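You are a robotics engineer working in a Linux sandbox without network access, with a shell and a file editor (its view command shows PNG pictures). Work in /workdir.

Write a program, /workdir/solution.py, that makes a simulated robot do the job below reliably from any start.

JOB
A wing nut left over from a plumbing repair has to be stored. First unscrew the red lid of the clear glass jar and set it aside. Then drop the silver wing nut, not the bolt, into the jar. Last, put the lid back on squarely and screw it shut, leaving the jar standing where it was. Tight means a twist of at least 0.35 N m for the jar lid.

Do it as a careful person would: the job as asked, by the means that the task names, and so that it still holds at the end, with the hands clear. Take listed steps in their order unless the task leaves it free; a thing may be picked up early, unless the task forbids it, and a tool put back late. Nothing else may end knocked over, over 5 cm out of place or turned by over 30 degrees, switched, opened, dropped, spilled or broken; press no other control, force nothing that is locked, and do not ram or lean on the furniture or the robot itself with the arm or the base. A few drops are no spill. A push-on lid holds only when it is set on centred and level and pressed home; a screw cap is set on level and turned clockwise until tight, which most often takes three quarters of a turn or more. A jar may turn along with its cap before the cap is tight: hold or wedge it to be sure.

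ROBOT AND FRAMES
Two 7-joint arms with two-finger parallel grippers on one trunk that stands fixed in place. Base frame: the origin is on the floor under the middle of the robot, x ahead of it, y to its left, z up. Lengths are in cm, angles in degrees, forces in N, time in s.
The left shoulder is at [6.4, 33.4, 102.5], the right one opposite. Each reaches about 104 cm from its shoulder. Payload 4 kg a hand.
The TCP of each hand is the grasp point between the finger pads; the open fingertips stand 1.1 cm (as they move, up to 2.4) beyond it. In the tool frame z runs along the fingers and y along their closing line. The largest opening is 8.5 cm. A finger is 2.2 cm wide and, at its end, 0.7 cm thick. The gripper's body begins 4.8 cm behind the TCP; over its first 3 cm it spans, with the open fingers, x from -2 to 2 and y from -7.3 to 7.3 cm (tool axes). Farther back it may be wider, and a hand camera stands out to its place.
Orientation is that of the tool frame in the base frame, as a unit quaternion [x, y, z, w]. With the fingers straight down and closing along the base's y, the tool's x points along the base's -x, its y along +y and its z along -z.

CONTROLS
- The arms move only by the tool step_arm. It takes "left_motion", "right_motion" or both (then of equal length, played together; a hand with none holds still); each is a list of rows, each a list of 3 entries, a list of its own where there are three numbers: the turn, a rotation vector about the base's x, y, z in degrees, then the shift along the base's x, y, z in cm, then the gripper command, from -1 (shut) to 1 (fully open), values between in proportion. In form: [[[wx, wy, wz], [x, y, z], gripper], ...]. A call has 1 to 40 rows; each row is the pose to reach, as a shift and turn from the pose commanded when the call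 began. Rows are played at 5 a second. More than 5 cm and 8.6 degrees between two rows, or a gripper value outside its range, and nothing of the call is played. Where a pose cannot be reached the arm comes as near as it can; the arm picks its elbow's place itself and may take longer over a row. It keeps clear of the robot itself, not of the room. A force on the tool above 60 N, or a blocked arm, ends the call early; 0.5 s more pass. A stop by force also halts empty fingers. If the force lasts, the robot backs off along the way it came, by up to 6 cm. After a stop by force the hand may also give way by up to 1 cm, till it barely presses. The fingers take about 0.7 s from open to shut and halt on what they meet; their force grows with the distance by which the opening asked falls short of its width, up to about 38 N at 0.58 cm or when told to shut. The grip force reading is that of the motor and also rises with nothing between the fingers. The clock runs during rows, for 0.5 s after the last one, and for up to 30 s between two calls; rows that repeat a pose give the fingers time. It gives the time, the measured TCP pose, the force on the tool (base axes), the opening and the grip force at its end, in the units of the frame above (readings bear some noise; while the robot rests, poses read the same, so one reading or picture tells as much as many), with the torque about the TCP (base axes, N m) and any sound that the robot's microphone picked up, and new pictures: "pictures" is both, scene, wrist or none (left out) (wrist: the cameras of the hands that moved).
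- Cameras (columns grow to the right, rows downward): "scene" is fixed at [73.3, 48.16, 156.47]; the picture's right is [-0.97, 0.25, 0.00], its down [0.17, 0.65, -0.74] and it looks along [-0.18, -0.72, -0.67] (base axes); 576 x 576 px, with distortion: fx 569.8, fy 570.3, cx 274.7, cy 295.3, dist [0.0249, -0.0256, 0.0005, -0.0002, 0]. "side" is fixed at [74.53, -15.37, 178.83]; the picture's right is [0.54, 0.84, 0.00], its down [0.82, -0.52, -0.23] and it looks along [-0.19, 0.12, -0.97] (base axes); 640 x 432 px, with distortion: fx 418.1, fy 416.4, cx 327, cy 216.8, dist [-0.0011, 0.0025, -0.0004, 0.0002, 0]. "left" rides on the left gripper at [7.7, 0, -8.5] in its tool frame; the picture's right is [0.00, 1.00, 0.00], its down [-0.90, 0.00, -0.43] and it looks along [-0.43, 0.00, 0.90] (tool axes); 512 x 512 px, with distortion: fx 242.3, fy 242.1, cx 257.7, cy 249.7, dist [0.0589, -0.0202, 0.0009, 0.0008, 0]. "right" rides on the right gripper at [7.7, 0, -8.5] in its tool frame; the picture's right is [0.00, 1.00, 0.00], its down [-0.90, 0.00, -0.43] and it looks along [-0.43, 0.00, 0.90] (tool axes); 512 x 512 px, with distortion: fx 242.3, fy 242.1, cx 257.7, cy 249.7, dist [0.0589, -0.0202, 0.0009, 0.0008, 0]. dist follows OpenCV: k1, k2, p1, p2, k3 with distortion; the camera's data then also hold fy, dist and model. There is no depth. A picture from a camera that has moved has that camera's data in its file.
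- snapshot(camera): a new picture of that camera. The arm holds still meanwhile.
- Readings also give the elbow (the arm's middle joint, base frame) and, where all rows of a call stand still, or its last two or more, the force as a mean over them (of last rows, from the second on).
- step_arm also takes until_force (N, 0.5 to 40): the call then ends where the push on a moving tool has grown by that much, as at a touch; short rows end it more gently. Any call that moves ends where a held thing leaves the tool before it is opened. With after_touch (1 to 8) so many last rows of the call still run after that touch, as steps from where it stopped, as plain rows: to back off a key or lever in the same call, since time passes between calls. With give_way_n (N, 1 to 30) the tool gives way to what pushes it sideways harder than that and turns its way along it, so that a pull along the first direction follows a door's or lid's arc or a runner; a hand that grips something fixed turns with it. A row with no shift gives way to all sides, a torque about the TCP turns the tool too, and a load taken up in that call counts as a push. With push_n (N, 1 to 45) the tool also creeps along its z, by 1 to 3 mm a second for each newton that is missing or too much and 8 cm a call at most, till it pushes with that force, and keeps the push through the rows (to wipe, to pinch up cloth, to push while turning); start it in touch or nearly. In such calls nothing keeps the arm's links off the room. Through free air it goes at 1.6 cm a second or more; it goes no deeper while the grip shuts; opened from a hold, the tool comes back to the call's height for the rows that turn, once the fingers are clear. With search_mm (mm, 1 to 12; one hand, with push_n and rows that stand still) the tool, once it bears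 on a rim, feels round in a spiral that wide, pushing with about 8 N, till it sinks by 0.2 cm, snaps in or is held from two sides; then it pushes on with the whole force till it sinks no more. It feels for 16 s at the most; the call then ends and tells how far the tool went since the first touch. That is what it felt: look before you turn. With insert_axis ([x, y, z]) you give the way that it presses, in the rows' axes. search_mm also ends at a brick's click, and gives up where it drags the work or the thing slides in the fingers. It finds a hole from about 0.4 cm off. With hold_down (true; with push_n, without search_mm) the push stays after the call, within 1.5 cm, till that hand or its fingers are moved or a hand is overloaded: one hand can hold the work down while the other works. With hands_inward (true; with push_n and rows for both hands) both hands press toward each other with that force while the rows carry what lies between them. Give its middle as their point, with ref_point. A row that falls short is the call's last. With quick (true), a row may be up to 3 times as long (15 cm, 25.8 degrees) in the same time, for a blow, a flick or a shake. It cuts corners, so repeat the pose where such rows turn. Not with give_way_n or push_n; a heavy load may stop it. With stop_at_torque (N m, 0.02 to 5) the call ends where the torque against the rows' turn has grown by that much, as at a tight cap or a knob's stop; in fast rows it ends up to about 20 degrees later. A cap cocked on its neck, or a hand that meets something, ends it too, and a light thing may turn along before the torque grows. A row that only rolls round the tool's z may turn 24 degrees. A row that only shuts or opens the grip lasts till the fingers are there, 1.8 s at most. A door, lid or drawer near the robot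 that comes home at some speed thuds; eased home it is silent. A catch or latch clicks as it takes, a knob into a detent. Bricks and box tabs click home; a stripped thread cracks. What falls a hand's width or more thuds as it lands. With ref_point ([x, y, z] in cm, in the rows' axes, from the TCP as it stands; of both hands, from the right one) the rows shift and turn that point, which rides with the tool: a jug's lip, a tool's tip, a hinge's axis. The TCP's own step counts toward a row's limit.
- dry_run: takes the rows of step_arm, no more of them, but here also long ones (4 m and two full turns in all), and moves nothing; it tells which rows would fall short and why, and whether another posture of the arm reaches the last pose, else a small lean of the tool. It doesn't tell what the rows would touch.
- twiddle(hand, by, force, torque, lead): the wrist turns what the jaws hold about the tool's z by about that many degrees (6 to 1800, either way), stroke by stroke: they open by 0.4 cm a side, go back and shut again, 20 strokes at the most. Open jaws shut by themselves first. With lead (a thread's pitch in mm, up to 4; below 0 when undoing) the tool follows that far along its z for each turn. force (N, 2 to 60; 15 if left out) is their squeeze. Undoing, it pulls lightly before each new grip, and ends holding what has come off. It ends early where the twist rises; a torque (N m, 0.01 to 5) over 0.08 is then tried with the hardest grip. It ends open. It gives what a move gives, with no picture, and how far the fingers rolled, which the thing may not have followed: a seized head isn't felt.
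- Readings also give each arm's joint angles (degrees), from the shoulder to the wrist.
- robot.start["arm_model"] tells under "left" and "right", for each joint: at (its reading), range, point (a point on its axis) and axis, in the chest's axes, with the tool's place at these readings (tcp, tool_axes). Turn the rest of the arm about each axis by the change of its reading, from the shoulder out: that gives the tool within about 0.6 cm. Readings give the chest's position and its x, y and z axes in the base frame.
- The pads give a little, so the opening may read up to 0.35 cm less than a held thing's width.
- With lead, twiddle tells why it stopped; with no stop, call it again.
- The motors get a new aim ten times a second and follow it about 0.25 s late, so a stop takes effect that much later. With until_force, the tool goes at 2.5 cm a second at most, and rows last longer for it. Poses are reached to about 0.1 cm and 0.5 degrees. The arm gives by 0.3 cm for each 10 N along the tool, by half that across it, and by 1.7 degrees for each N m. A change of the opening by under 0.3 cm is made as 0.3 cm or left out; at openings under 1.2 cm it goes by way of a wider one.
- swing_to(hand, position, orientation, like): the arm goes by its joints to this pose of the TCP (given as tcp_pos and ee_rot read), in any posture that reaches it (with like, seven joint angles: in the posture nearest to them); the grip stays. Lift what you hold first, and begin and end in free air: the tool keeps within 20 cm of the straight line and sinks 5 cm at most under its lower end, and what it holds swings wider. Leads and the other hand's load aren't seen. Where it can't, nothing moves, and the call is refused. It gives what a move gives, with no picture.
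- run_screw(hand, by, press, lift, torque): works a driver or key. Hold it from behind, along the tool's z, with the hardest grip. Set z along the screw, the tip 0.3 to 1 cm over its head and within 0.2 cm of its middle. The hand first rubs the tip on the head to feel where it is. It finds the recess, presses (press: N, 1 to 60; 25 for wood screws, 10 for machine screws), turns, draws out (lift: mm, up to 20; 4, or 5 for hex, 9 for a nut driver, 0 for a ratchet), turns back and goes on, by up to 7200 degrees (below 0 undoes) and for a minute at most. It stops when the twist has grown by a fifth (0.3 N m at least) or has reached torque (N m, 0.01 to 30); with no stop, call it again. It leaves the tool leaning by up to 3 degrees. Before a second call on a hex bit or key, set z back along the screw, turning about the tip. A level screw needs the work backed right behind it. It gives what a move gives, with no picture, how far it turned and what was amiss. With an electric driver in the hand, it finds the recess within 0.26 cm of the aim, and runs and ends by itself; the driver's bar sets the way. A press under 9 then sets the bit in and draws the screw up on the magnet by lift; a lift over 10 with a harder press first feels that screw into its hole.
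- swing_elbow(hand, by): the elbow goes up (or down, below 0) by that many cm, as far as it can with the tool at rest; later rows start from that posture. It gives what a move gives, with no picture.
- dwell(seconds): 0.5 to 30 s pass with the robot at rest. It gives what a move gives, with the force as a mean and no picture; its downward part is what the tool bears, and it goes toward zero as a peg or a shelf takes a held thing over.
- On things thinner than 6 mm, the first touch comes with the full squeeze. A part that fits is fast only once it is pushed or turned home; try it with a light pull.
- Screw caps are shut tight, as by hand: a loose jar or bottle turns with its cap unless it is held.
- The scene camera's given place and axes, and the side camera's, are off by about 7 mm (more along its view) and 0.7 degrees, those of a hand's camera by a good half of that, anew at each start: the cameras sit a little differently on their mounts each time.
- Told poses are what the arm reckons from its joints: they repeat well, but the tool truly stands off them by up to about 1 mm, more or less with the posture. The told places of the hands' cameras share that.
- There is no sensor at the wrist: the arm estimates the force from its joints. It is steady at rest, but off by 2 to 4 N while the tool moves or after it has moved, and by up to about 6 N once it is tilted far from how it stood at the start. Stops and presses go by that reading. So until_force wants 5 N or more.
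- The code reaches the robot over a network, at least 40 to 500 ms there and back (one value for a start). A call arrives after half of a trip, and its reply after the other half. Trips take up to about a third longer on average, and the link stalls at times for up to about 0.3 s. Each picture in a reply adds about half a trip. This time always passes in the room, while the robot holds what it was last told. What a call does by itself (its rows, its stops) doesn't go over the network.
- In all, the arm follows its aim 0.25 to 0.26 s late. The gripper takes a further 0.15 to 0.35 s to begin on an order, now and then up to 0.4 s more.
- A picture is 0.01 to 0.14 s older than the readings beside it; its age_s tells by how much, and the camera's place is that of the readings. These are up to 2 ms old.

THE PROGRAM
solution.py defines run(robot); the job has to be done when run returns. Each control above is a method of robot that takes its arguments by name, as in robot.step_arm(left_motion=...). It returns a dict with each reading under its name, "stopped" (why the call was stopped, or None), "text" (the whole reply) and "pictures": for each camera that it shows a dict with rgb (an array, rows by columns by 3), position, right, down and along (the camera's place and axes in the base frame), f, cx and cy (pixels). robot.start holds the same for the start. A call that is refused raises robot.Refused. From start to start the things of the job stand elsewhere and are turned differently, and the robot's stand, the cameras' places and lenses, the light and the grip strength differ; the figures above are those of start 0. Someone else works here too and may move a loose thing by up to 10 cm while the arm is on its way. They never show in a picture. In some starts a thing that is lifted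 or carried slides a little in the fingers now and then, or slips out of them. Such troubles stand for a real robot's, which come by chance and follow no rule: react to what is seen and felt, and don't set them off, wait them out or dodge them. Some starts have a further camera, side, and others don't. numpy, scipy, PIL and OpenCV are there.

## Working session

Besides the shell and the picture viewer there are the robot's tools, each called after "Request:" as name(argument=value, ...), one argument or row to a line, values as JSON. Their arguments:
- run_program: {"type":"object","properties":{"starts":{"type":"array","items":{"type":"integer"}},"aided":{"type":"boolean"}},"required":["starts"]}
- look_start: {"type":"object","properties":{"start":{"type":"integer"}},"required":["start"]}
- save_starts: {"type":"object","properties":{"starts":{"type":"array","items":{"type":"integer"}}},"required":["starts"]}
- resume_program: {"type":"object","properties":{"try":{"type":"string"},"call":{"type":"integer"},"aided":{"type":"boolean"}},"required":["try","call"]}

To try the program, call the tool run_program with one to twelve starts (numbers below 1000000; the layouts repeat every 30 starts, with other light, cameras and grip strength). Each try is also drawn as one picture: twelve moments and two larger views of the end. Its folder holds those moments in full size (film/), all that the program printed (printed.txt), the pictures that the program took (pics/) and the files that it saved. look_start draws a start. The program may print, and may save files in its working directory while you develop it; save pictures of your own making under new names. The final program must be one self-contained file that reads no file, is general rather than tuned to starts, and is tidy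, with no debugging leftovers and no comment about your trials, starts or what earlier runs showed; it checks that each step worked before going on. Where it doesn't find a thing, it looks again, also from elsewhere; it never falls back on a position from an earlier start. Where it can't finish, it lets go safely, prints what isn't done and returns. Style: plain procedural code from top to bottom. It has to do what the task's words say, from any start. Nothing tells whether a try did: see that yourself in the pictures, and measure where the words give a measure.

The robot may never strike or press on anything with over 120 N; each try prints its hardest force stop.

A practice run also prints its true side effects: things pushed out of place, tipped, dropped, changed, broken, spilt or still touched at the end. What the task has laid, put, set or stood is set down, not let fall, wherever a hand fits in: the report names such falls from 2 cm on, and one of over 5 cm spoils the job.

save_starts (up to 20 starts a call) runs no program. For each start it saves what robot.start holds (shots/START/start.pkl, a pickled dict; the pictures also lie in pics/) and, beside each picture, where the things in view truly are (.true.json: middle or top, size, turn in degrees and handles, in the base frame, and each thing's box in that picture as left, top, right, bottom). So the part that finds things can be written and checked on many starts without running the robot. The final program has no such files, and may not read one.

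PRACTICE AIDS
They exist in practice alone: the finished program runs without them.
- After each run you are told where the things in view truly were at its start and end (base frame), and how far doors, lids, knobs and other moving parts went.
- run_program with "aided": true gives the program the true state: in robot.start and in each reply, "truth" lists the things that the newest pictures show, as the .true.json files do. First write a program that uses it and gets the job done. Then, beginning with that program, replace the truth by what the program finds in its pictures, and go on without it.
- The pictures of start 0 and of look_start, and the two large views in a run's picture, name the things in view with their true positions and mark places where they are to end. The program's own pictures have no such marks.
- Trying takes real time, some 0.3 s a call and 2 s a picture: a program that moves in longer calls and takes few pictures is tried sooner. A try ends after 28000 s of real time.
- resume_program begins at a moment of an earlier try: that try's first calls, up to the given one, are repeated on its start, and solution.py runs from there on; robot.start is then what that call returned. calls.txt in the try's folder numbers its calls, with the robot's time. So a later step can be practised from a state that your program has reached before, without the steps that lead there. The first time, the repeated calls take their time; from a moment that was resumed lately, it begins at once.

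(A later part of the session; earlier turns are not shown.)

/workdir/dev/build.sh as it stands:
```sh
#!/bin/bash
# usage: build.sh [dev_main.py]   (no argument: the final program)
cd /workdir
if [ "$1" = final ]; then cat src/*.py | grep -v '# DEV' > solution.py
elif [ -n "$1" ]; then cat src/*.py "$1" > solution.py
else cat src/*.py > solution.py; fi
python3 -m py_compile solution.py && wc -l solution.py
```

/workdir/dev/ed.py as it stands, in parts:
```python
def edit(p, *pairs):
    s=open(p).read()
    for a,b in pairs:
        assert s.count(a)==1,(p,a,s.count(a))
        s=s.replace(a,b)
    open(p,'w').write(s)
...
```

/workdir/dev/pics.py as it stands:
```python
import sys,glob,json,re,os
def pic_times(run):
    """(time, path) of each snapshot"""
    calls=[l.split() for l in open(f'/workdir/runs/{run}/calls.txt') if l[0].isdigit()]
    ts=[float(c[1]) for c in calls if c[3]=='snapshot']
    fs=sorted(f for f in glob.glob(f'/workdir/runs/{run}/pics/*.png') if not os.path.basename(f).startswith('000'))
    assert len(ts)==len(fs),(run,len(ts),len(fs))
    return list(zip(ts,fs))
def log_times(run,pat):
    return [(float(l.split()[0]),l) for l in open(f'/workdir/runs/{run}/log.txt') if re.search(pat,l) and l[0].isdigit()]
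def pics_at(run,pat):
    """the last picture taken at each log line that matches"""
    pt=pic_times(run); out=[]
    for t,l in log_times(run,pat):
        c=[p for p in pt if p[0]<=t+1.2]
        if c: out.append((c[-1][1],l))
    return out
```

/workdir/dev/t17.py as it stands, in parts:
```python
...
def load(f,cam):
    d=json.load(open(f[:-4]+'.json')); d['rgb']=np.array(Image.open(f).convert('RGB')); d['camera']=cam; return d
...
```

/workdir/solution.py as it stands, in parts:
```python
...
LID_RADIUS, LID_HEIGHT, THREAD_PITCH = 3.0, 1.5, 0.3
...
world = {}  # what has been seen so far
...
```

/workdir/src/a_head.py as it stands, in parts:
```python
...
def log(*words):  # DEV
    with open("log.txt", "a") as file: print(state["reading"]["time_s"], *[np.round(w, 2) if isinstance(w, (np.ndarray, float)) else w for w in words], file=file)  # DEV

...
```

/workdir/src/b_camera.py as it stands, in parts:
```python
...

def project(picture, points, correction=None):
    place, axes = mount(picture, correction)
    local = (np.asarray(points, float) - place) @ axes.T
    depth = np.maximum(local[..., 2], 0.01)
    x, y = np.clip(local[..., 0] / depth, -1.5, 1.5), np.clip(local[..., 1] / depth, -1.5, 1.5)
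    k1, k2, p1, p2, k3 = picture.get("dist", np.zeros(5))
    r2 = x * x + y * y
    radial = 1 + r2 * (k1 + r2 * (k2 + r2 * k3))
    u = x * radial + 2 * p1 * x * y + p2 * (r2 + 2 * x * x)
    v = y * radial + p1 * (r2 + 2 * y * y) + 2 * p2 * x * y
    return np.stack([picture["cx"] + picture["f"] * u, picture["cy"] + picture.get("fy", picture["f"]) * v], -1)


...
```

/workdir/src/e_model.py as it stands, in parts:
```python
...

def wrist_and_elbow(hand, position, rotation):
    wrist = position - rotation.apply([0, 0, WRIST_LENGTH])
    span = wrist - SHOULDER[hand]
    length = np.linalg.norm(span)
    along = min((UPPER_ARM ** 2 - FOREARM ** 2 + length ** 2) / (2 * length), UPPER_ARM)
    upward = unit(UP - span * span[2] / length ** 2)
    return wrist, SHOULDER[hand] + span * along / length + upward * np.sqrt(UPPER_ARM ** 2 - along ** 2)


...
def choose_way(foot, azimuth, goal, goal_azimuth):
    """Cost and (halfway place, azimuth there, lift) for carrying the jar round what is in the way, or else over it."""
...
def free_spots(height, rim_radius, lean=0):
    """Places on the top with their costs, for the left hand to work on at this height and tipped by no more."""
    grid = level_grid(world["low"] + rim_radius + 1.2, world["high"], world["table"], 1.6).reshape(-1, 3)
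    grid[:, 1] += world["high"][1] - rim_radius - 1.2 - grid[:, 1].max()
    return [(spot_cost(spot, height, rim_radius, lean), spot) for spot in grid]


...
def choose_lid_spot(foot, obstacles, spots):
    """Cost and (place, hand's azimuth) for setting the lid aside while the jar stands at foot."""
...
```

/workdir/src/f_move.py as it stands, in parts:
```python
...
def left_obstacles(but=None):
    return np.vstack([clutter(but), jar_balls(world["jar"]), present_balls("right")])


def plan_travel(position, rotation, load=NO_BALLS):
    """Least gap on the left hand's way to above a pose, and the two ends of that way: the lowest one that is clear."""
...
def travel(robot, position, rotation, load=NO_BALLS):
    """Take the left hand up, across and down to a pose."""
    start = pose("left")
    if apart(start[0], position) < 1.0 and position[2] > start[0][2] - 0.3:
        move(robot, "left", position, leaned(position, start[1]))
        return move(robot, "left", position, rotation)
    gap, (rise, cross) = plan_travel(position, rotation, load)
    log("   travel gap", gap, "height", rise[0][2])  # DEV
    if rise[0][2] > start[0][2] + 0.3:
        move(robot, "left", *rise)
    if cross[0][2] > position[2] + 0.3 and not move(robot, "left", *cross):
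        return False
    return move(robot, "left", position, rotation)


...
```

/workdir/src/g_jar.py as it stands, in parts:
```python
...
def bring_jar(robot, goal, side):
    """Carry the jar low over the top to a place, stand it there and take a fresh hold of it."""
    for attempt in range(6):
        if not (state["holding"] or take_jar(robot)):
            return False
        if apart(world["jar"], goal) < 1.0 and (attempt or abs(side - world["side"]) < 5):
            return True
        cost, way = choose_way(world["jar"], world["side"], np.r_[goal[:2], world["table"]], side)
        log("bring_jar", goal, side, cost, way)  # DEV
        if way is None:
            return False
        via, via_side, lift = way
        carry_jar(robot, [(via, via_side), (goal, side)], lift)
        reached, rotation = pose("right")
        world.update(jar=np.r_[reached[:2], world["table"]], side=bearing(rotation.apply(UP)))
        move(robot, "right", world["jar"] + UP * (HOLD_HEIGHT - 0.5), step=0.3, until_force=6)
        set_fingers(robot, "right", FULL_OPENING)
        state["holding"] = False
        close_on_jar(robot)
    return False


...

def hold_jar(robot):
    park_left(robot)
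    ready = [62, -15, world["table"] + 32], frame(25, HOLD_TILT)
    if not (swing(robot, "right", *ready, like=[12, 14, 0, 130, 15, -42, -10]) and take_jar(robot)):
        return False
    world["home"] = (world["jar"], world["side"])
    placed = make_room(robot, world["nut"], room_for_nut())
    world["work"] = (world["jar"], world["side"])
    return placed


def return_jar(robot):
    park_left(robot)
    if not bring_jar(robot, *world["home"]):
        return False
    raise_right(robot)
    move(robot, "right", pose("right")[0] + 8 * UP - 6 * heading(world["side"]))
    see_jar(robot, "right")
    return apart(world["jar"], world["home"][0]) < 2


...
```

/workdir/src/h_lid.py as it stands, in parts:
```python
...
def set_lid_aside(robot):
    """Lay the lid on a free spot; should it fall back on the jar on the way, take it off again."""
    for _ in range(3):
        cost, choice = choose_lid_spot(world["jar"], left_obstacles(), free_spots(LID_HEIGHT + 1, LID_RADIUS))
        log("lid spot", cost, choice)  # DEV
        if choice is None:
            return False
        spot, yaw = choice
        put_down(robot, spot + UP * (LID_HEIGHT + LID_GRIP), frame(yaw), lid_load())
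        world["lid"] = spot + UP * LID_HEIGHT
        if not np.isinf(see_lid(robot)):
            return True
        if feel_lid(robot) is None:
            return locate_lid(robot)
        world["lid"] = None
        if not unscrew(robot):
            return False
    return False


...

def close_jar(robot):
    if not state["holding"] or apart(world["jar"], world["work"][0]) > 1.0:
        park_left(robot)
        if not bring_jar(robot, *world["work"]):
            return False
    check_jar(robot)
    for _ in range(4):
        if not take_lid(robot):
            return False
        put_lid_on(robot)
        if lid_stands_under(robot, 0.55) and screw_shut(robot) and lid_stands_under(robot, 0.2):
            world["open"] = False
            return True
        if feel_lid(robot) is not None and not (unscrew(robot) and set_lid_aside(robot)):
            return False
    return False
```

```bash
cd /workdir && python3 - <<'E'
exec(open('dev/ed.py').read())
edit('src/f_move.py',
('''    gap, (rise, cross) = plan_travel(position, rotation, load)
    log("   travel gap", gap, "height", rise[0][2])  # DEV
''','''    rise, cross = plan_travel(position, rotation, load)[1]
    log("   travel gap", plan_travel(position, rotation, load)[0], "height", rise[0][2])  # DEV
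'''))
edit('src/g_jar.py',
('''        cost, way = choose_way(world["jar"], world["side"], np.r_[goal[:2], world["table"]], side)
        log("bring_jar", goal, side, cost, way)  # DEV
''','''        way = choose_way(world["jar"], world["side"], np.r_[goal[:2], world["table"]], side)[1]
        log("bring_jar", goal, side, way)  # DEV
'''),
('''def hold_jar(robot):
''','''def hold_jar(robot):
    """Grip the jar with the right hand, note where it stands, and bring it to where the left hand can work on it."""
'''),
('''def return_jar(robot):
''','''def return_jar(robot):
    """Stand the jar in its first place, take both hands away and look whether it is there."""
'''),
('''    for attempt in range(6):
''','''    for carried in range(6):
'''),
("and (attempt or abs(side","and (carried or abs(side"))
edit('src/h_lid.py',
('''        cost, choice = choose_lid_spot(world["jar"], left_obstacles(), free_spots(LID_HEIGHT + 1, LID_RADIUS))
        log("lid spot", cost, choice)  # DEV
''','''        choice = choose_lid_spot(world["jar"], left_obstacles(), free_spots(LID_HEIGHT + 1, LID_RADIUS))[1]
        log("lid spot", choice)  # DEV
'''),
('''def close_jar(robot):
''','''def close_jar(robot):
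    """Fetch the lid and screw it on; if it ends up cocked or too high, take it off and begin again."""
'''))
edit('src/b_camera.py',
('''def project(picture, points, correction=None):
''','''def project(picture, points, correction=None):
    """Pixels at which points appear in a picture."""
'''))
edit('src/e_model.py',
('''def wrist_and_elbow(hand, position, rotation):
''','''def wrist_and_elbow(hand, position, rotation):
    """Where the wrist and the raised elbow are for a pose of the tool."""
'''))
E
dev/build.sh final; awk 'length>120{print FNR": "length}' solution.py
python3 - <<'E'
import pickle,glob,numpy as np
c=[pickle.load(open(f,'rb')) for f in sorted(glob.glob('/workdir/shots/*/start.pkl'))]
print(len(c), np.ptp([x['chest position'] for x in c],axis=0), np.ptp([x['left_tcp_pos'] for x in c],axis=0), np.ptp([x['right_tcp_pos'] for x in c],axis=0))
print(np.min([x['left_tcp_pos'] for x in c],axis=0),np.max([x['left_tcp_pos'] for x in c],axis=0))
E
awk 'NF==0{b++; next} /^(def |# ---)/{ if (b!=2 && prev !~ /^# ---/) print FNR": blanks "b" before "$0 } {b=0; prev=$0}' solution.py; sed -n '/^def let_go/,$p' solution.py
```

```text
1536 solution.py
20 [0.04 0.04 0.04] [19.57 19.69 11.65] [14.15 19.95 13.01]
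[ 34.41   5.86 108.97] [ 53.98  25.55 120.62]
def let_go(robot):
    """Put back what the left hand holds, stand the jar in its place if possible, and take both hands away."""
    if "taken at" in state and (holds_lid() or holds_nut()):
        put_down(robot, *state["taken at"], lid_load())
    set_fingers(robot, "left", FULL_OPENING)
    if "jar" in world and not ("home" in world and return_jar(robot)):
        raise_right(robot)


def attempt(step, robot):
    try:
        return step(robot)
    except robot.Refused as refusal:
        print("The robot refused a move:", refusal)
        return False


def run(robot):
    state.update(reading=robot.start, grip={"left": 1.0, "right": 1.0}, holding=False, calibrated=set(),
                 correction={"left": np.zeros(6), "right": np.zeros(6)})
    world.update(lid=None, open=False, side=HOLD_SIDE, brush=NO_BALLS, parts=[], others=[], tries=[])
    steps = [(survey, "find the jar and the nut"), (hold_jar, "take hold of the jar"), (open_jar, "unscrew the lid"),
             (set_lid_aside, "set the lid aside"), (store_nut, "drop the nut into the jar"),
             (close_jar, "screw the lid back on"), (return_jar, "stand the jar where it was")]
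    for index, (step, name) in enumerate(steps):
        if not attempt(step, robot):
            print("Not done:", "; ".join(name for _, name in steps[index:]))
            attempt(let_go, robot)
            return
    print("Done: the nut is in the jar, and the jar is shut and in its place.")
```

Request:
run_program(
  starts=[122,125,127,134],
)

```text
start 122: the program ran to its end; ended at 390 s after 201 calls; force stops 0; side effects: none; picture: runs/034_start122/film.png
truly, at the start (base frame, cm): glass jar middle [67.5, -6.2, 84.9], turned 1.0 degrees; wing nut middle [63.9, 16.5, 81.0], turned -101.0 degrees; parts jar top [67.5, -6.2, 80.4], turned 1.0 degrees; jar lid middle [67.5, -6.2, 89.4], turned 1.0 degrees
truly, at the end (base frame, cm): glass jar middle [67.7, -6.5, 84.9], turned -1.0 degrees; wing nut middle [67.8, -6.9, 81.4], turned 18.0 degrees; parts jar top [67.7, -6.5, 80.4], turned -1.0 degrees; jar lid middle [67.7, -6.5, 89.4], turned 103.0 degrees; bolt middle [80.0, 0.6, 80.9], turned -90.0 degrees; hand brush middle [78.7, -30.0, 83.9], turned -5.0 degrees
truly, parts that move: left low cupboard door turns from 0 (shut) to 108 (open) degrees: 0 at the start, 0 to 0 on the way, 0 at the end
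Done: the nut is in the jar, and the jar is shut and in its place.

start 125: the program ran to its end; ended at 386 s after 213 calls; force stops 0; side effects: none; picture: runs/034_start125/film.png
truly, at the start (base frame, cm): glass jar middle [85.5, -13.9, 84.9], turned -118.0 degrees; wing nut middle [67.4, 6.9, 81.0], turned -115.0 degrees; parts jar top [85.5, -13.9, 80.4], turned -118.0 degrees
truly, at the end (base frame, cm): glass jar middle [85.2, -13.6, 84.9], turned -119.0 degrees; wing nut middle [84.1, -14.1, 81.4], turned 38.0 degrees; parts jar top [85.2, -13.6, 80.4], turned -119.0 degrees; jar lid middle [85.2, -13.6, 89.4], turned -10.0 degrees; hand brush middle [78.7, -35.0, 83.9], turned -5.0 degrees; bolt middle [83.1, 9.0, 80.9], turned -90.0 degrees
truly, parts that move: left low cupboard door turns from 0 (shut) to 108 (open) degrees: 0 at the start, 0 to 0 on the way, 0 at the end
Done: the nut is in the jar, and the jar is shut and in its place.

start 127: the program ran to its end; ended at 332 s after 201 calls; force stops 0; side effects: none; picture: runs/034_start127/film.png
truly, at the start (base frame, cm): glass jar middle [72.8, 2.4, 84.9], turned 139.0 degrees; wing nut middle [77.7, 12.4, 81.0], turned -156.0 degrees; parts jar top [72.8, 2.4, 80.4], turned 139.0 degrees; jar lid middle [72.8, 2.4, 89.4], turned 139.0 degrees
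truly, at the end (base frame, cm): glass jar middle [73.0, 2.2, 84.9], turned 138.0 degrees; wing nut middle [72.5, 0.6, 80.9], turned 163.0 degrees; parts jar top [73.0, 2.2, 80.4], turned 138.0 degrees; jar lid middle [73.0, 2.2, 89.4], turned -111.0 degrees; bolt middle [85.7, 9.0, 80.9], turned -90.0 degrees; hand brush middle [78.7, -35.0, 83.9], turned -5.0 degrees
truly, parts that move: left low cupboard door turns from 0 (shut) to 108 (open) degrees: 0 at the start, 0 to 0 on the way, 0 at the end
Done: the nut is in the jar, and the jar is shut and in its place.

start 134: the program ran to its end; ended at 326 s after 202 calls; force stops 0; side effects: none; picture: runs/034_start134/film.png
truly, at the start (base frame, cm): glass jar middle [95.6, -15.0, 84.9], turned -69.0 degrees; wing nut middle [70.9, 12.6, 81.0], turned 88.0 degrees; parts jar top [95.6, -15.0, 80.4], turned -69.0 degrees
truly, at the end (base frame, cm): glass jar middle [95.7, -14.7, 84.9], turned -65.0 degrees; wing nut middle [95.8, -14.6, 81.4], turned 179.0 degrees; parts jar top [95.7, -14.7, 80.4], turned -65.0 degrees; jar lid middle [95.7, -14.7, 89.4], turned -31.0 degrees; hand brush middle [78.7, -30.0, 83.9], turned -5.0 degrees; bolt middle [90.0, 14.0, 80.9], turned -90.0 degrees
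truly, parts that move: left low cupboard door turns from 0 (shut) to 108 (open) degrees: 0 at the start, 0 to 0 on the way, 0 at the end
Done: the nut is in the jar, and the jar is shut and in its place.
```

Request:
run_program(
  starts=[20,21,22,23,24,25,26,27,28,29],
)

```text
start 20: the program ran to its end; ended at 304 s after 200 calls; force stops 0; side effects: none; picture: runs/035_start20/film.png
truly, at the start (base frame, cm): glass jar middle [85.4, -3.4, 84.9], turned -139.0 degrees; wing nut middle [66.5, 3.2, 81.0], turned 177.0 degrees; parts jar top [85.4, -3.4, 80.4], turned -139.0 degrees
truly, at the end (base frame, cm): glass jar middle [85.5, -3.6, 84.9], turned -151.0 degrees; wing nut middle [85.4, -3.6, 81.4], turned 178.0 degrees; parts jar top [85.5, -3.6, 80.4], turned -151.0 degrees; jar lid middle [85.5, -3.6, 89.4], turned -115.0 degrees; bolt middle [87.5, 9.0, 80.9], turned -90.0 degrees; hand brush middle [73.7, -35.0, 83.9], turned -5.0 degrees; tube light switch rocker middle [86.8, 23.0, 134.3], turned to 7.0 degrees (shut -7.0, open 7.0); folded quilt middle [67.4, 60.1, 79.7], its own corners [[42.8, 40.2, 78.9], [43.0, 40.2, 80.5], [91.9, 40.0, 80.1], [91.9, 40.0, 78.9]], 50% lying open
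truly, parts that move: tube light switch rocker turns from -7 (shut) to 7 (open) degrees: 7 at the start, 7 to 7 on the way, 7 at the end; left low cupboard door turns from 0 (shut) to 108 (open) degrees: 0 at the start, 0 to 0 on the way, 0 at the end
Done: the nut is in the jar, and the jar is shut and in its place.

start 21: the program ran to its end; ended at 310 s after 217 calls; force stops 0; side effects: none; picture: runs/035_start21/film.png
truly, at the start (base frame, cm): glass jar middle [68.7, 5.6, 84.9], turned -58.0 degrees; wing nut middle [81.1, 2.8, 81.0], turned -168.0 degrees; parts jar top [68.7, 5.6, 80.4], turned -58.0 degrees; jar lid middle [68.7, 5.6, 89.4], turned -58.0 degrees; hand brush middle [73.7, -25.0, 83.9], turned -5.0 degrees
truly, at the end (base frame, cm): glass jar middle [68.9, 5.5, 84.9], turned -60.0 degrees; wing nut middle [67.8, 5.2, 81.4], turned -163.0 degrees; parts jar top [68.9, 5.5, 80.4], turned -60.0 degrees; jar lid middle [68.9, 5.5, 89.4], turned 41.0 degrees; hand brush middle [73.7, -25.0, 83.9], turned -5.0 degrees; bolt middle [89.9, 19.0, 80.9], turned -90.0 degrees
truly, parts that move: left low cupboard door turns from 0 (shut) to 108 (open) degrees: 0 at the start, 0 to 0 on the way, 0 at the end
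Done: the nut is in the jar, and the jar is shut and in its place.

start 22: the program ran to its end; ended at 325 s after 202 calls; force stops 0; side effects: none; picture: runs/035_start22/film.png
truly, at the start (base frame, cm): glass jar middle [80.9, -24.2, 84.9], turned -117.0 degrees; wing nut middle [74.0, -12.5, 81.0], turned 106.0 degrees; parts jar top [80.9, -24.2, 80.4], turned -117.0 degrees
truly, at the end (base frame, cm): glass jar middle [81.0, -23.8, 84.9], turned -118.0 degrees; wing nut middle [80.5, -23.5, 81.4], turned 145.0 degrees; parts jar top [81.0, -23.8, 80.4], turned -118.0 degrees; jar lid middle [81.0, -23.8, 89.4], turned -26.0 degrees; hand brush middle [78.7, -35.0, 83.9], turned -5.0 degrees; bolt middle [86.1, 9.0, 80.9], turned -90.0 degrees
truly, parts that move: right low cupboard door turns from 0 (shut) to 108 (open) degrees: 0 at the start, 0 to 0 on the way, 0 at the end; left low cupboard door turns from 0 (shut) to 108 (open) degrees: 0 at the start, 0 to 0 on the way, 0 at the end
Done: the nut is in the jar, and the jar is shut and in its place.

start 23: the program ran to its end; ended at 424 s after 214 calls; force stops 0; side effects: none; picture: runs/035_start23/film.png
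truly, at the start (base frame, cm): glass jar middle [74.1, -3.3, 84.9], turned 2.0 degrees; wing nut middle [71.8, 13.3, 81.0], turned -52.0 degrees; parts jar top [74.1, -3.3, 80.4], turned 2.0 degrees
truly, at the end (base frame, cm): glass jar middle [74.2, -3.3, 84.9], turned 0.0 degrees; wing nut middle [74.2, -3.3, 81.4], turned 4.0 degrees; parts jar top [74.2, -3.3, 80.4], turned 0.0 degrees; jar lid middle [74.2, -3.3, 89.4], turned 94.0 degrees; hand brush middle [73.7, -25.0, 83.9], turned -5.0 degrees; bolt middle [66.7, 19.0, 80.9], turned -90.0 degrees
truly, parts that move: left low cupboard door turns from 0 (shut) to 108 (open) degrees: 0 at the start, 0 to 0 on the way, 0 at the end
Done: the nut is in the jar, and the jar is shut and in its place.

start 24: the program ran to its end; ended at 329 s after 216 calls; force stops 0; side effects: none; picture: runs/035_start24/film.png
truly, at the start (base frame, cm): glass jar middle [77.4, -22.2, 84.9], turned -162.0 degrees; wing nut middle [80.7, 8.4, 81.0], turned -21.0 degrees; parts jar top [77.4, -22.2, 80.4], turned -162.0 degrees
truly, at the end (base frame, cm): glass jar middle [77.4, -22.3, 84.9], turned -166.0 degrees; wing nut middle [76.6, -22.4, 81.4], turned 0.0 degrees; parts jar top [77.4, -22.3, 80.4], turned -166.0 degrees; jar lid middle [77.4, -22.3, 89.4], turned -71.0 degrees; hand brush middle [78.7, -35.0, 83.9], turned -5.0 degrees; bolt middle [91.4, 9.0, 80.9], turned -90.0 degrees
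truly, parts that move: left low cupboard door turns from 0 (shut) to 108 (open) degrees: 0 at the start, 0 to 0 on the way, 0 at the end
Done: the nut is in the jar, and the jar is shut and in its place.

start 25: the program ran to its end; ended at 314 s after 200 calls; force stops 0; side effects: none; picture: runs/035_start25/film.png
truly, at the start (base frame, cm): glass jar middle [91.0, -6.3, 84.9], turned -119.0 degrees; wing nut middle [88.5, 6.9, 81.0], turned 9.0 degrees; parts jar top [91.0, -6.3, 80.4], turned -119.0 degrees
truly, at the end (base frame, cm): glass jar middle [91.2, -5.7, 84.9], turned -118.0 degrees; wing nut middle [90.1, -5.6, 81.4], turned 0.0 degrees; parts jar top [91.2, -5.7, 80.4], turned -118.0 degrees; jar lid middle [91.2, -5.7, 89.4], turned -10.0 degrees; bolt middle [80.0, 0.4, 80.9], turned -90.0 degrees; hand brush middle [78.7, -30.0, 83.9], turned -5.0 degrees
truly, parts that move: tube light switch rocker turns from -7 (shut) to 7 (open) degrees: 7 at the start, 7 to 7 on the way, 7 at the end; left low cupboard door turns from 0 (shut) to 108 (open) degrees: 0 at the start, 0 to 0 on the way, 0 at the end
Done: the nut is in the jar, and the jar is shut and in its place.

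start 26: the program ran to its end; ended at 354 s after 202 calls; force stops 0; side effects: none; picture: runs/035_start26/film.png
truly, at the start (base frame, cm): glass jar middle [67.2, -22.3, 84.9], turned 49.0 degrees; wing nut middle [80.6, 0.1, 81.0], turned 1.0 degrees; parts jar top [67.2, -22.3, 80.4], turned 49.0 degrees; bolt middle [68.3, 9.0, 80.9], turned -90.0 degrees; jar lid middle [67.2, -22.3, 89.4], turned 49.0 degrees
truly, at the end (base frame, cm): glass jar middle [67.2, -22.4, 84.9], turned 48.0 degrees; wing nut middle [66.5, -22.3, 81.4], turned -8.0 degrees; parts jar top [67.2, -22.4, 80.4], turned 48.0 degrees; jar lid middle [67.2, -22.4, 89.4], turned 150.0 degrees; hand brush middle [73.7, -35.0, 83.9], turned -5.0 degrees; bolt middle [68.3, 9.0, 80.9], turned -90.0 degrees; folded quilt middle [67.4, 60.1, 79.7], its own corners [[42.8, 40.2, 78.9], [43.0, 40.1, 80.5], [91.9, 40.0, 80.1], [91.9, 40.0, 78.9]], 50% lying open
truly, parts that move: right low cupboard door turns from 0 (shut) to 108 (open) degrees: 0 at the start, 0 to 0 on the way, 0 at the end; left low cupboard door turns from 0 (shut) to 108 (open) degrees: 0 at the start, 0 to 0 on the way, 0 at the end
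Done: the nut is in the jar, and the jar is shut and in its place.

start 27: the program ran to its end; ended at 327 s after 208 calls; force stops 0; side effects: none; picture: runs/035_start27/film.png
truly, at the start (base frame, cm): glass jar middle [86.1, -18.7, 84.9], turned -108.0 degrees; wing nut middle [91.1, 11.4, 81.0], turned -168.0 degrees; parts jar top [86.1, -18.7, 80.4], turned -108.0 degrees
truly, at the end (base frame, cm): glass jar middle [86.0, -19.5, 84.9], turned -116.0 degrees; wing nut middle [85.3, -18.5, 81.4], turned 136.0 degrees; parts jar top [86.0, -19.5, 80.4], turned -116.0 degrees; jar lid middle [86.0, -19.5, 89.4], turned 11.0 degrees; hand brush middle [78.7, -30.0, 83.9], turned -5.0 degrees; bolt middle [80.0, 6.3, 80.9], turned -90.0 degrees
truly, parts that move: left low cupboard door turns from 0 (shut) to 108 (open) degrees: 0 at the start, 0 to 0 on the way, 0 at the end
Done: the nut is in the jar, and the jar is shut and in its place.

start 28: the program ran to its end; ended at 327 s after 198 calls; force stops 0; side effects: none; picture: runs/035_start28/film.png
truly, at the start (base frame, cm): glass jar middle [77.2, -13.0, 84.9], turned -119.0 degrees; wing nut middle [83.4, 14.9, 81.0], turned -108.0 degrees; parts jar top [77.2, -13.0, 80.4], turned -119.0 degrees
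truly, at the end (base frame, cm): glass jar middle [77.2, -13.0, 84.9], turned -119.0 degrees; wing nut middle [76.0, -13.1, 81.4], turned -166.0 degrees; parts jar top [77.2, -13.0, 80.4], turned -119.0 degrees; jar lid middle [77.2, -13.0, 89.4], turned 81.0 degrees; hand brush middle [78.7, -30.0, 83.9], turned -5.0 degrees
truly, parts that move: left low cupboard door turns from 0 (shut) to 108 (open) degrees: 0 at the start, 0 to 0 on the way, 0 at the end
Done: the nut is in the jar, and the jar is shut and in its place.

start 29: the program ran to its end; ended at 425 s after 222 calls; force stops 0; side effects: none; picture: runs/035_start29/film.png
truly, at the start (base frame, cm): glass jar middle [71.4, -21.8, 84.9], turned 108.0 degrees; wing nut middle [74.2, -4.9, 81.0], turned 3.0 degrees; parts jar top [71.4, -21.8, 80.4], turned 108.0 degrees
truly, at the end (base frame, cm): glass jar middle [71.5, -22.0, 84.9], turned 104.0 degrees; wing nut middle [70.6, -22.1, 81.4], turned 3.0 degrees; parts jar top [71.5, -22.0, 80.4], turned 104.0 degrees; jar lid middle [71.5, -22.0, 89.4], turned -143.0 degrees; hand brush middle [73.7, -35.0, 83.9], turned -5.0 degrees; bolt middle [68.8, 9.0, 80.9], turned -90.0 degrees; folded quilt middle [67.4, 60.1, 79.7], its own corners [[42.8, 40.2, 78.9], [43.0, 40.1, 80.5], [91.9, 40.0, 80.1], [91.9, 40.0, 78.9]], 50% lying open
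truly, parts that move: left low cupboard door turns from 0 (shut) to 108 (open) degrees: 0 at the start, 0 to 0 on the way, 0 at the end
Done: the nut is in the jar, and the jar is shut and in its place.
```

```bash
cd /workdir && ls runs/035_start20 runs/035_start20/film; head -3 runs/035_start20/calls.txt | cut -c1-300; sed -n 165,182p runs/035_start20/calls.txt | cut -c1-260
```

```text
runs/035_start20:
calls.txt
film
film.png
pics
printed.txt
solution.py

runs/035_start20/film:
00_0s.png
01_29s.png
02_45s.png
03_65s.png
04_81s.png
05_103s.png
06_131s.png
07_156s.png
08_185s.png
09_218s.png
10_259s.png
11_304s.png
1 10.1 s swing_to
2 10.8 s step_arm
3 10.9 s snapshot
165 253.7 s step_arm
166 254.5 s step_arm
167 256.0 s step_arm
168 258.8 s step_arm
169 260.8 s step_arm
170 261.7 s step_arm
171 262.5 s step_arm
172 263.2 s step_arm
173 264.0 s step_arm
174 264.8 s step_arm
175 265.5 s step_arm
176 266.9 s step_arm
177 267.8 s step_arm
178 269.3 s step_arm
179 271.1 s step_arm
180 271.9 s step_arm
181 275.2 s step_arm
182 276.1 s step_arm
```

View /workdir/runs/035_start29/film.png

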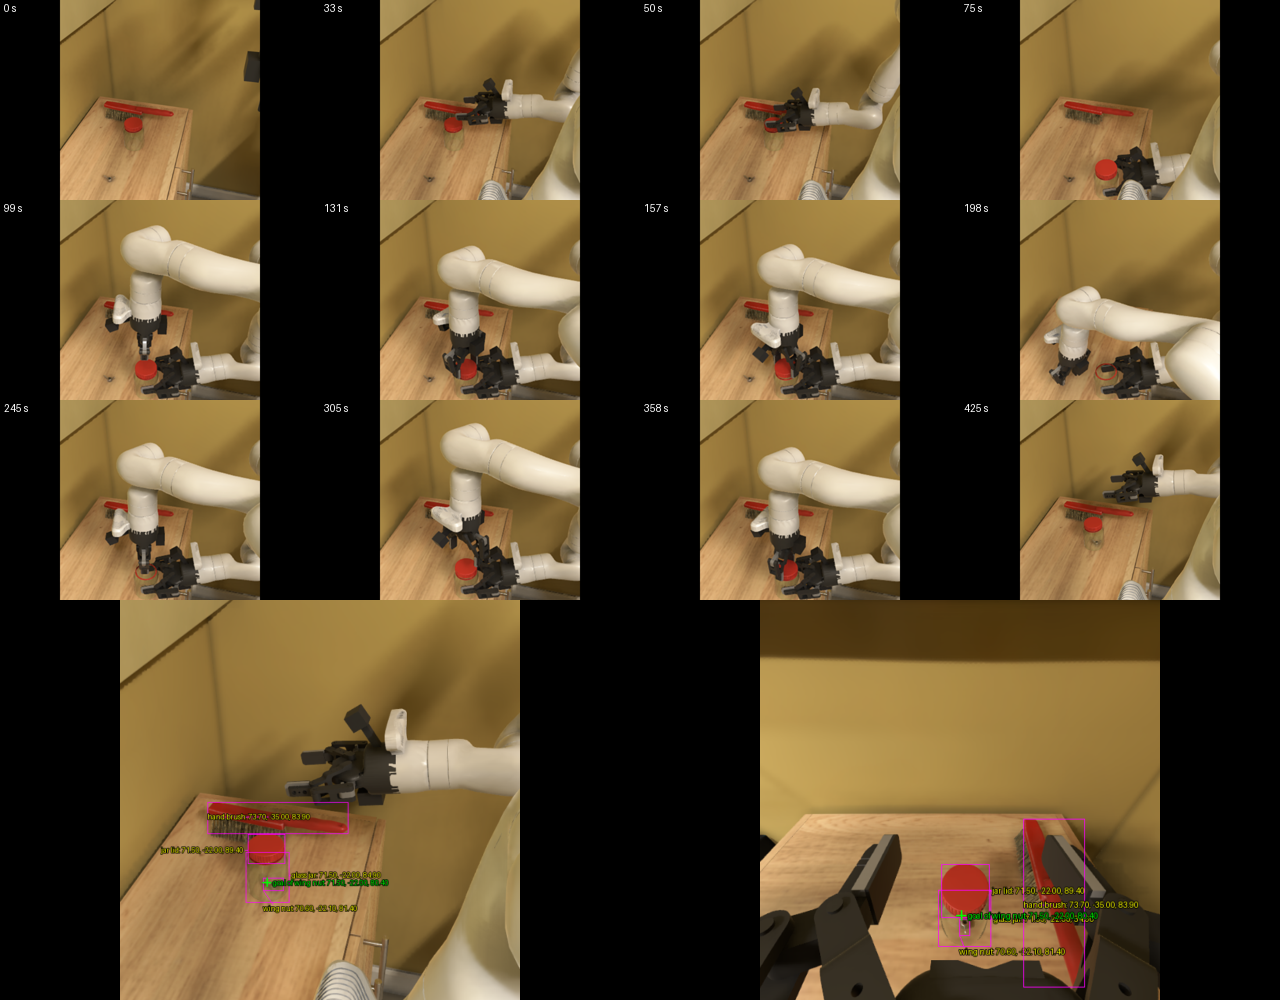

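```bash
cd /workdir && cp solution.py dev/final_candidate.py && cat > dev/t18.py <<'E'
import sys,glob,json,numpy as np
from PIL import Image, ImageDraw
exec(open('/workdir/dev/pics.py').read())
tiles=[]
for d in sorted(glob.glob(f'/workdir/runs/{sys.argv[1]}_*')):
    run=d.split('/')[-1]; pt=pic_times(run)
    seq=[]
    for t,f in pt:
        j=json.load(open(f[:-4]+'.json')); p=np.round(j['position']).astype(int)
        s=('R' if 'right' in f else f'L{p[0]},{p[1]},{p[2]}')
        if not seq or seq[-1]!=s: seq.append(s)
    print(run[9:],len(pt),' '.join(seq[7:]))
    im=Image.open(pt[-1][1]).convert('RGB').crop((150,220,370,440)).resize((260,260)); ImageDraw.Draw(im).text((4,4),run,fill='white'); tiles.append(im)
W=Image.new('RGB',(260*5,260*((len(tiles)+4)//5)))
for i,t in enumerate(tiles): W.paste(t,(260*(i%5),260*(i//5)))
W.save('/workdir/dev/ends.png')
E
python3 dev/t18.py 035
```

```text
20 33 L66,-12,104 L68,8,96 L68,8,95 L60,-7,105 L66,4,102 L74,3,95 L60,-7,105 L68,-7,104 L61,11,111 L67,16,94 L66,-2,102 R
21 37 L81,19,95 L67,5,105 L82,3,102 L84,3,98 L67,5,105 L81,2,102 L77,-1,102 L81,0,97 L67,5,105 L74,7,104 L73,19,111 L81,17,95 L81,17,94 L71,12,102 R
22 33 L78,12,96 L65,0,105 L74,-13,102 L76,-15,98 L65,0,105 L72,2,104 L71,10,111 L78,12,95 L69,6,102 R
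23 37 L64,17,96 L63,-2,105 L72,13,102 L78,8,95 L63,-2,105 L72,13,102 L79,17,102 L82,13,97 L63,-2,105 L70,0,104 L61,10,111 L65,16,95 L67,5,102 R
24 37 L70,-9,96 L66,9,112 L81,8,102 L85,7,97 L66,9,112 L81,8,102 L83,14,102 L87,13,98 L66,9,112 L74,9,104 L66,-3,111 L71,-8,95 L71,14,103 R
25 33 L81,18,96 L67,5,105 L88,7,103 L89,7,98 L67,5,105 L74,7,104 L74,15,111 L81,16,95 L70,11,103 R
26 33 L68,13,95 L62,-4,105 L81,0,102 L84,0,98 L62,-4,105 L69,-1,104 L60,13,111 L67,10,94 L66,3,102 R
27 35 L79,20,96 L79,20,95 L66,5,105 L91,12,102 L92,11,98 L66,6,105 L74,7,104 L72,17,111 L80,15,94 L80,15,95 L70,12,102 R
28 33 L77,21,96 L67,5,105 L84,15,102 L84,16,98 L67,5,105 L74,7,104 L71,17,111 L73,9,94 L71,12,102 R
29 37 L69,11,96 L69,11,95 L62,-4,105 L74,-4,102 L79,-7,97 L62,-4,105 L74,-5,102 L74,-12,102 L77,-13,98 L62,-4,105 L70,-2,104 L61,11,111 L69,8,94 L66,3,102 R
```

View /workdir/dev/ends.png

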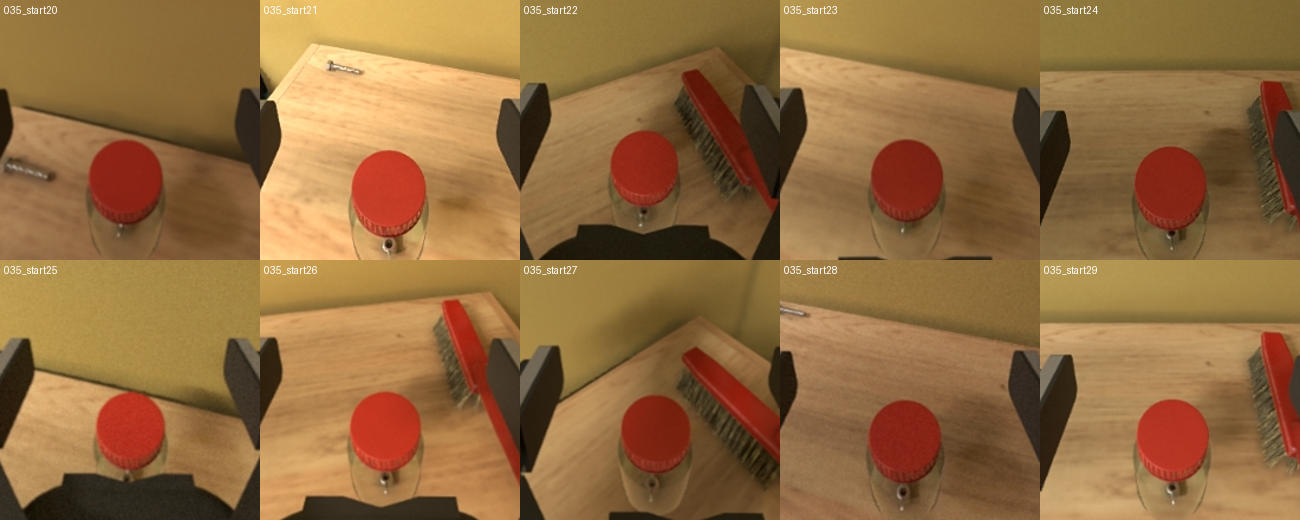

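```bash
cd /workdir && cat > dev/t19.py <<'E'
import sys,glob,json,numpy as np
from PIL import Image, ImageDraw
exec(open('/workdir/dev/pics.py').read())
W=Image.new('RGB',(320*4,640))
for i,(n,a,b) in enumerate(((21,(82,3,102),(84,3,98)),(23,(72,13,102),(78,8,95)),(24,(81,8,102),(85,7,97)),(29,(74,-4,102),(79,-7,97)))):
    pt=pic_times(f'035_start{n}'); 
    for k,want in enumerate((a,b)):
        t,f=next((t,f) for t,f in pt if tuple(np.round(json.load(open(f[:-4]+'.json'))['position']).astype(int))==want)
        im=Image.open(f).convert('RGB').resize((320,320)); ImageDraw.Draw(im).text((4,4),f'{n} t={t}',fill='white'); W.paste(im,(320*i,320*k))
    calls=[l.split() for l in open(f'/workdir/runs/035_start{n}/calls.txt') if l[0].isdigit()]
    print(n,[(c[1],c[3][:4]) for c in calls if t<=float(c[1])][:10])
W.save('/workdir/dev/hover.png')
E
python3 dev/t19.py
```

```text
21 [('143.8', 'snap'), ('144.9', 'step'), ('146.8', 'step'), ('148.4', 'step'), ('149.5', 'step'), ('151.3', 'step'), ('152.6', 'step'), ('155.6', 'step'), ('156.3', 'step'), ('156.4', 'snap')]
23 [('198.2', 'snap'), ('200.3', 'step'), ('201.9', 'step'), ('204.5', 'step'), ('205.0', 'snap'), ('208.4', 'step'), ('209.8', 'step'), ('210.3', 'snap'), ('212.2', 'step'), ('212.8', 'snap')]
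24 [('156.6', 'snap'), ('157.4', 'step'), ('159.4', 'step'), ('161.1', 'step'), ('162.5', 'step'), ('164.3', 'step'), ('166.2', 'step'), ('168.0', 'step'), ('168.1', 'snap'), ('169.7', 'step')]
29 [('193.9', 'snap'), ('195.4', 'step'), ('197.8', 'step'), ('199.8', 'step'), ('201.6', 'step'), ('203.9', 'step'), ('205.7', 'step'), ('208.5', 'step'), ('210.4', 'step'), ('210.9', 'snap')]
```

View /workdir/dev/hover.png

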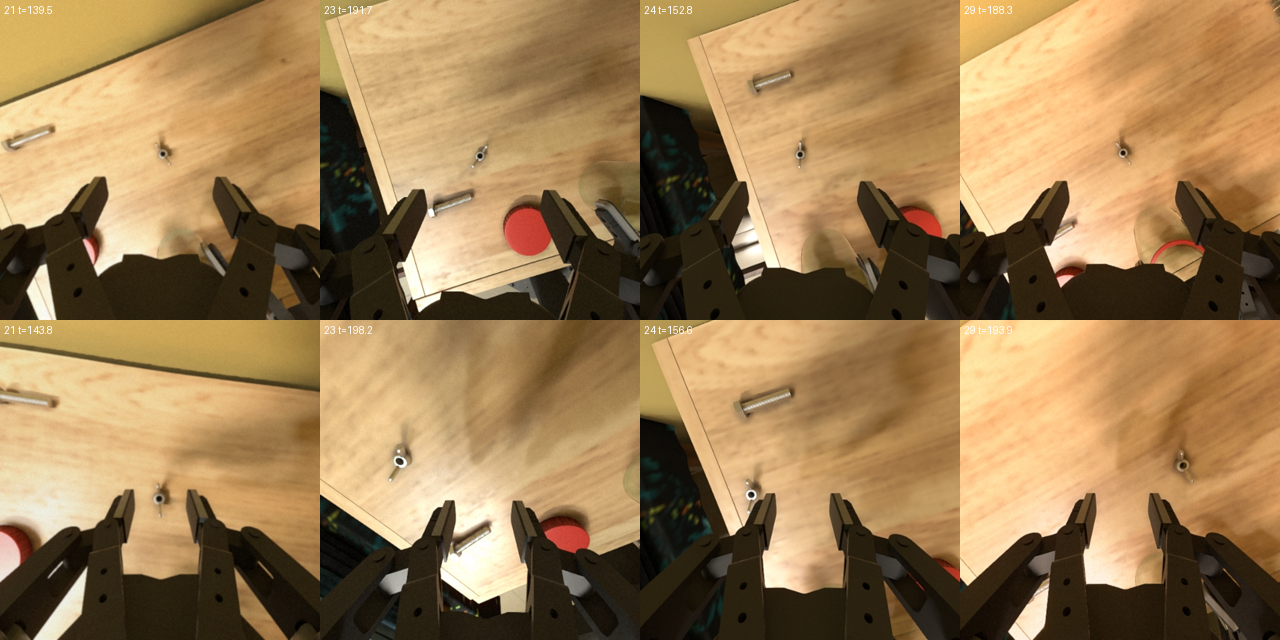

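```bash
cd /workdir && dev/build.sh && grep -v '# DEV' solution.py | cmp - dev/final_candidate.py && echo same
```

```text
1582 solution.py
same
```

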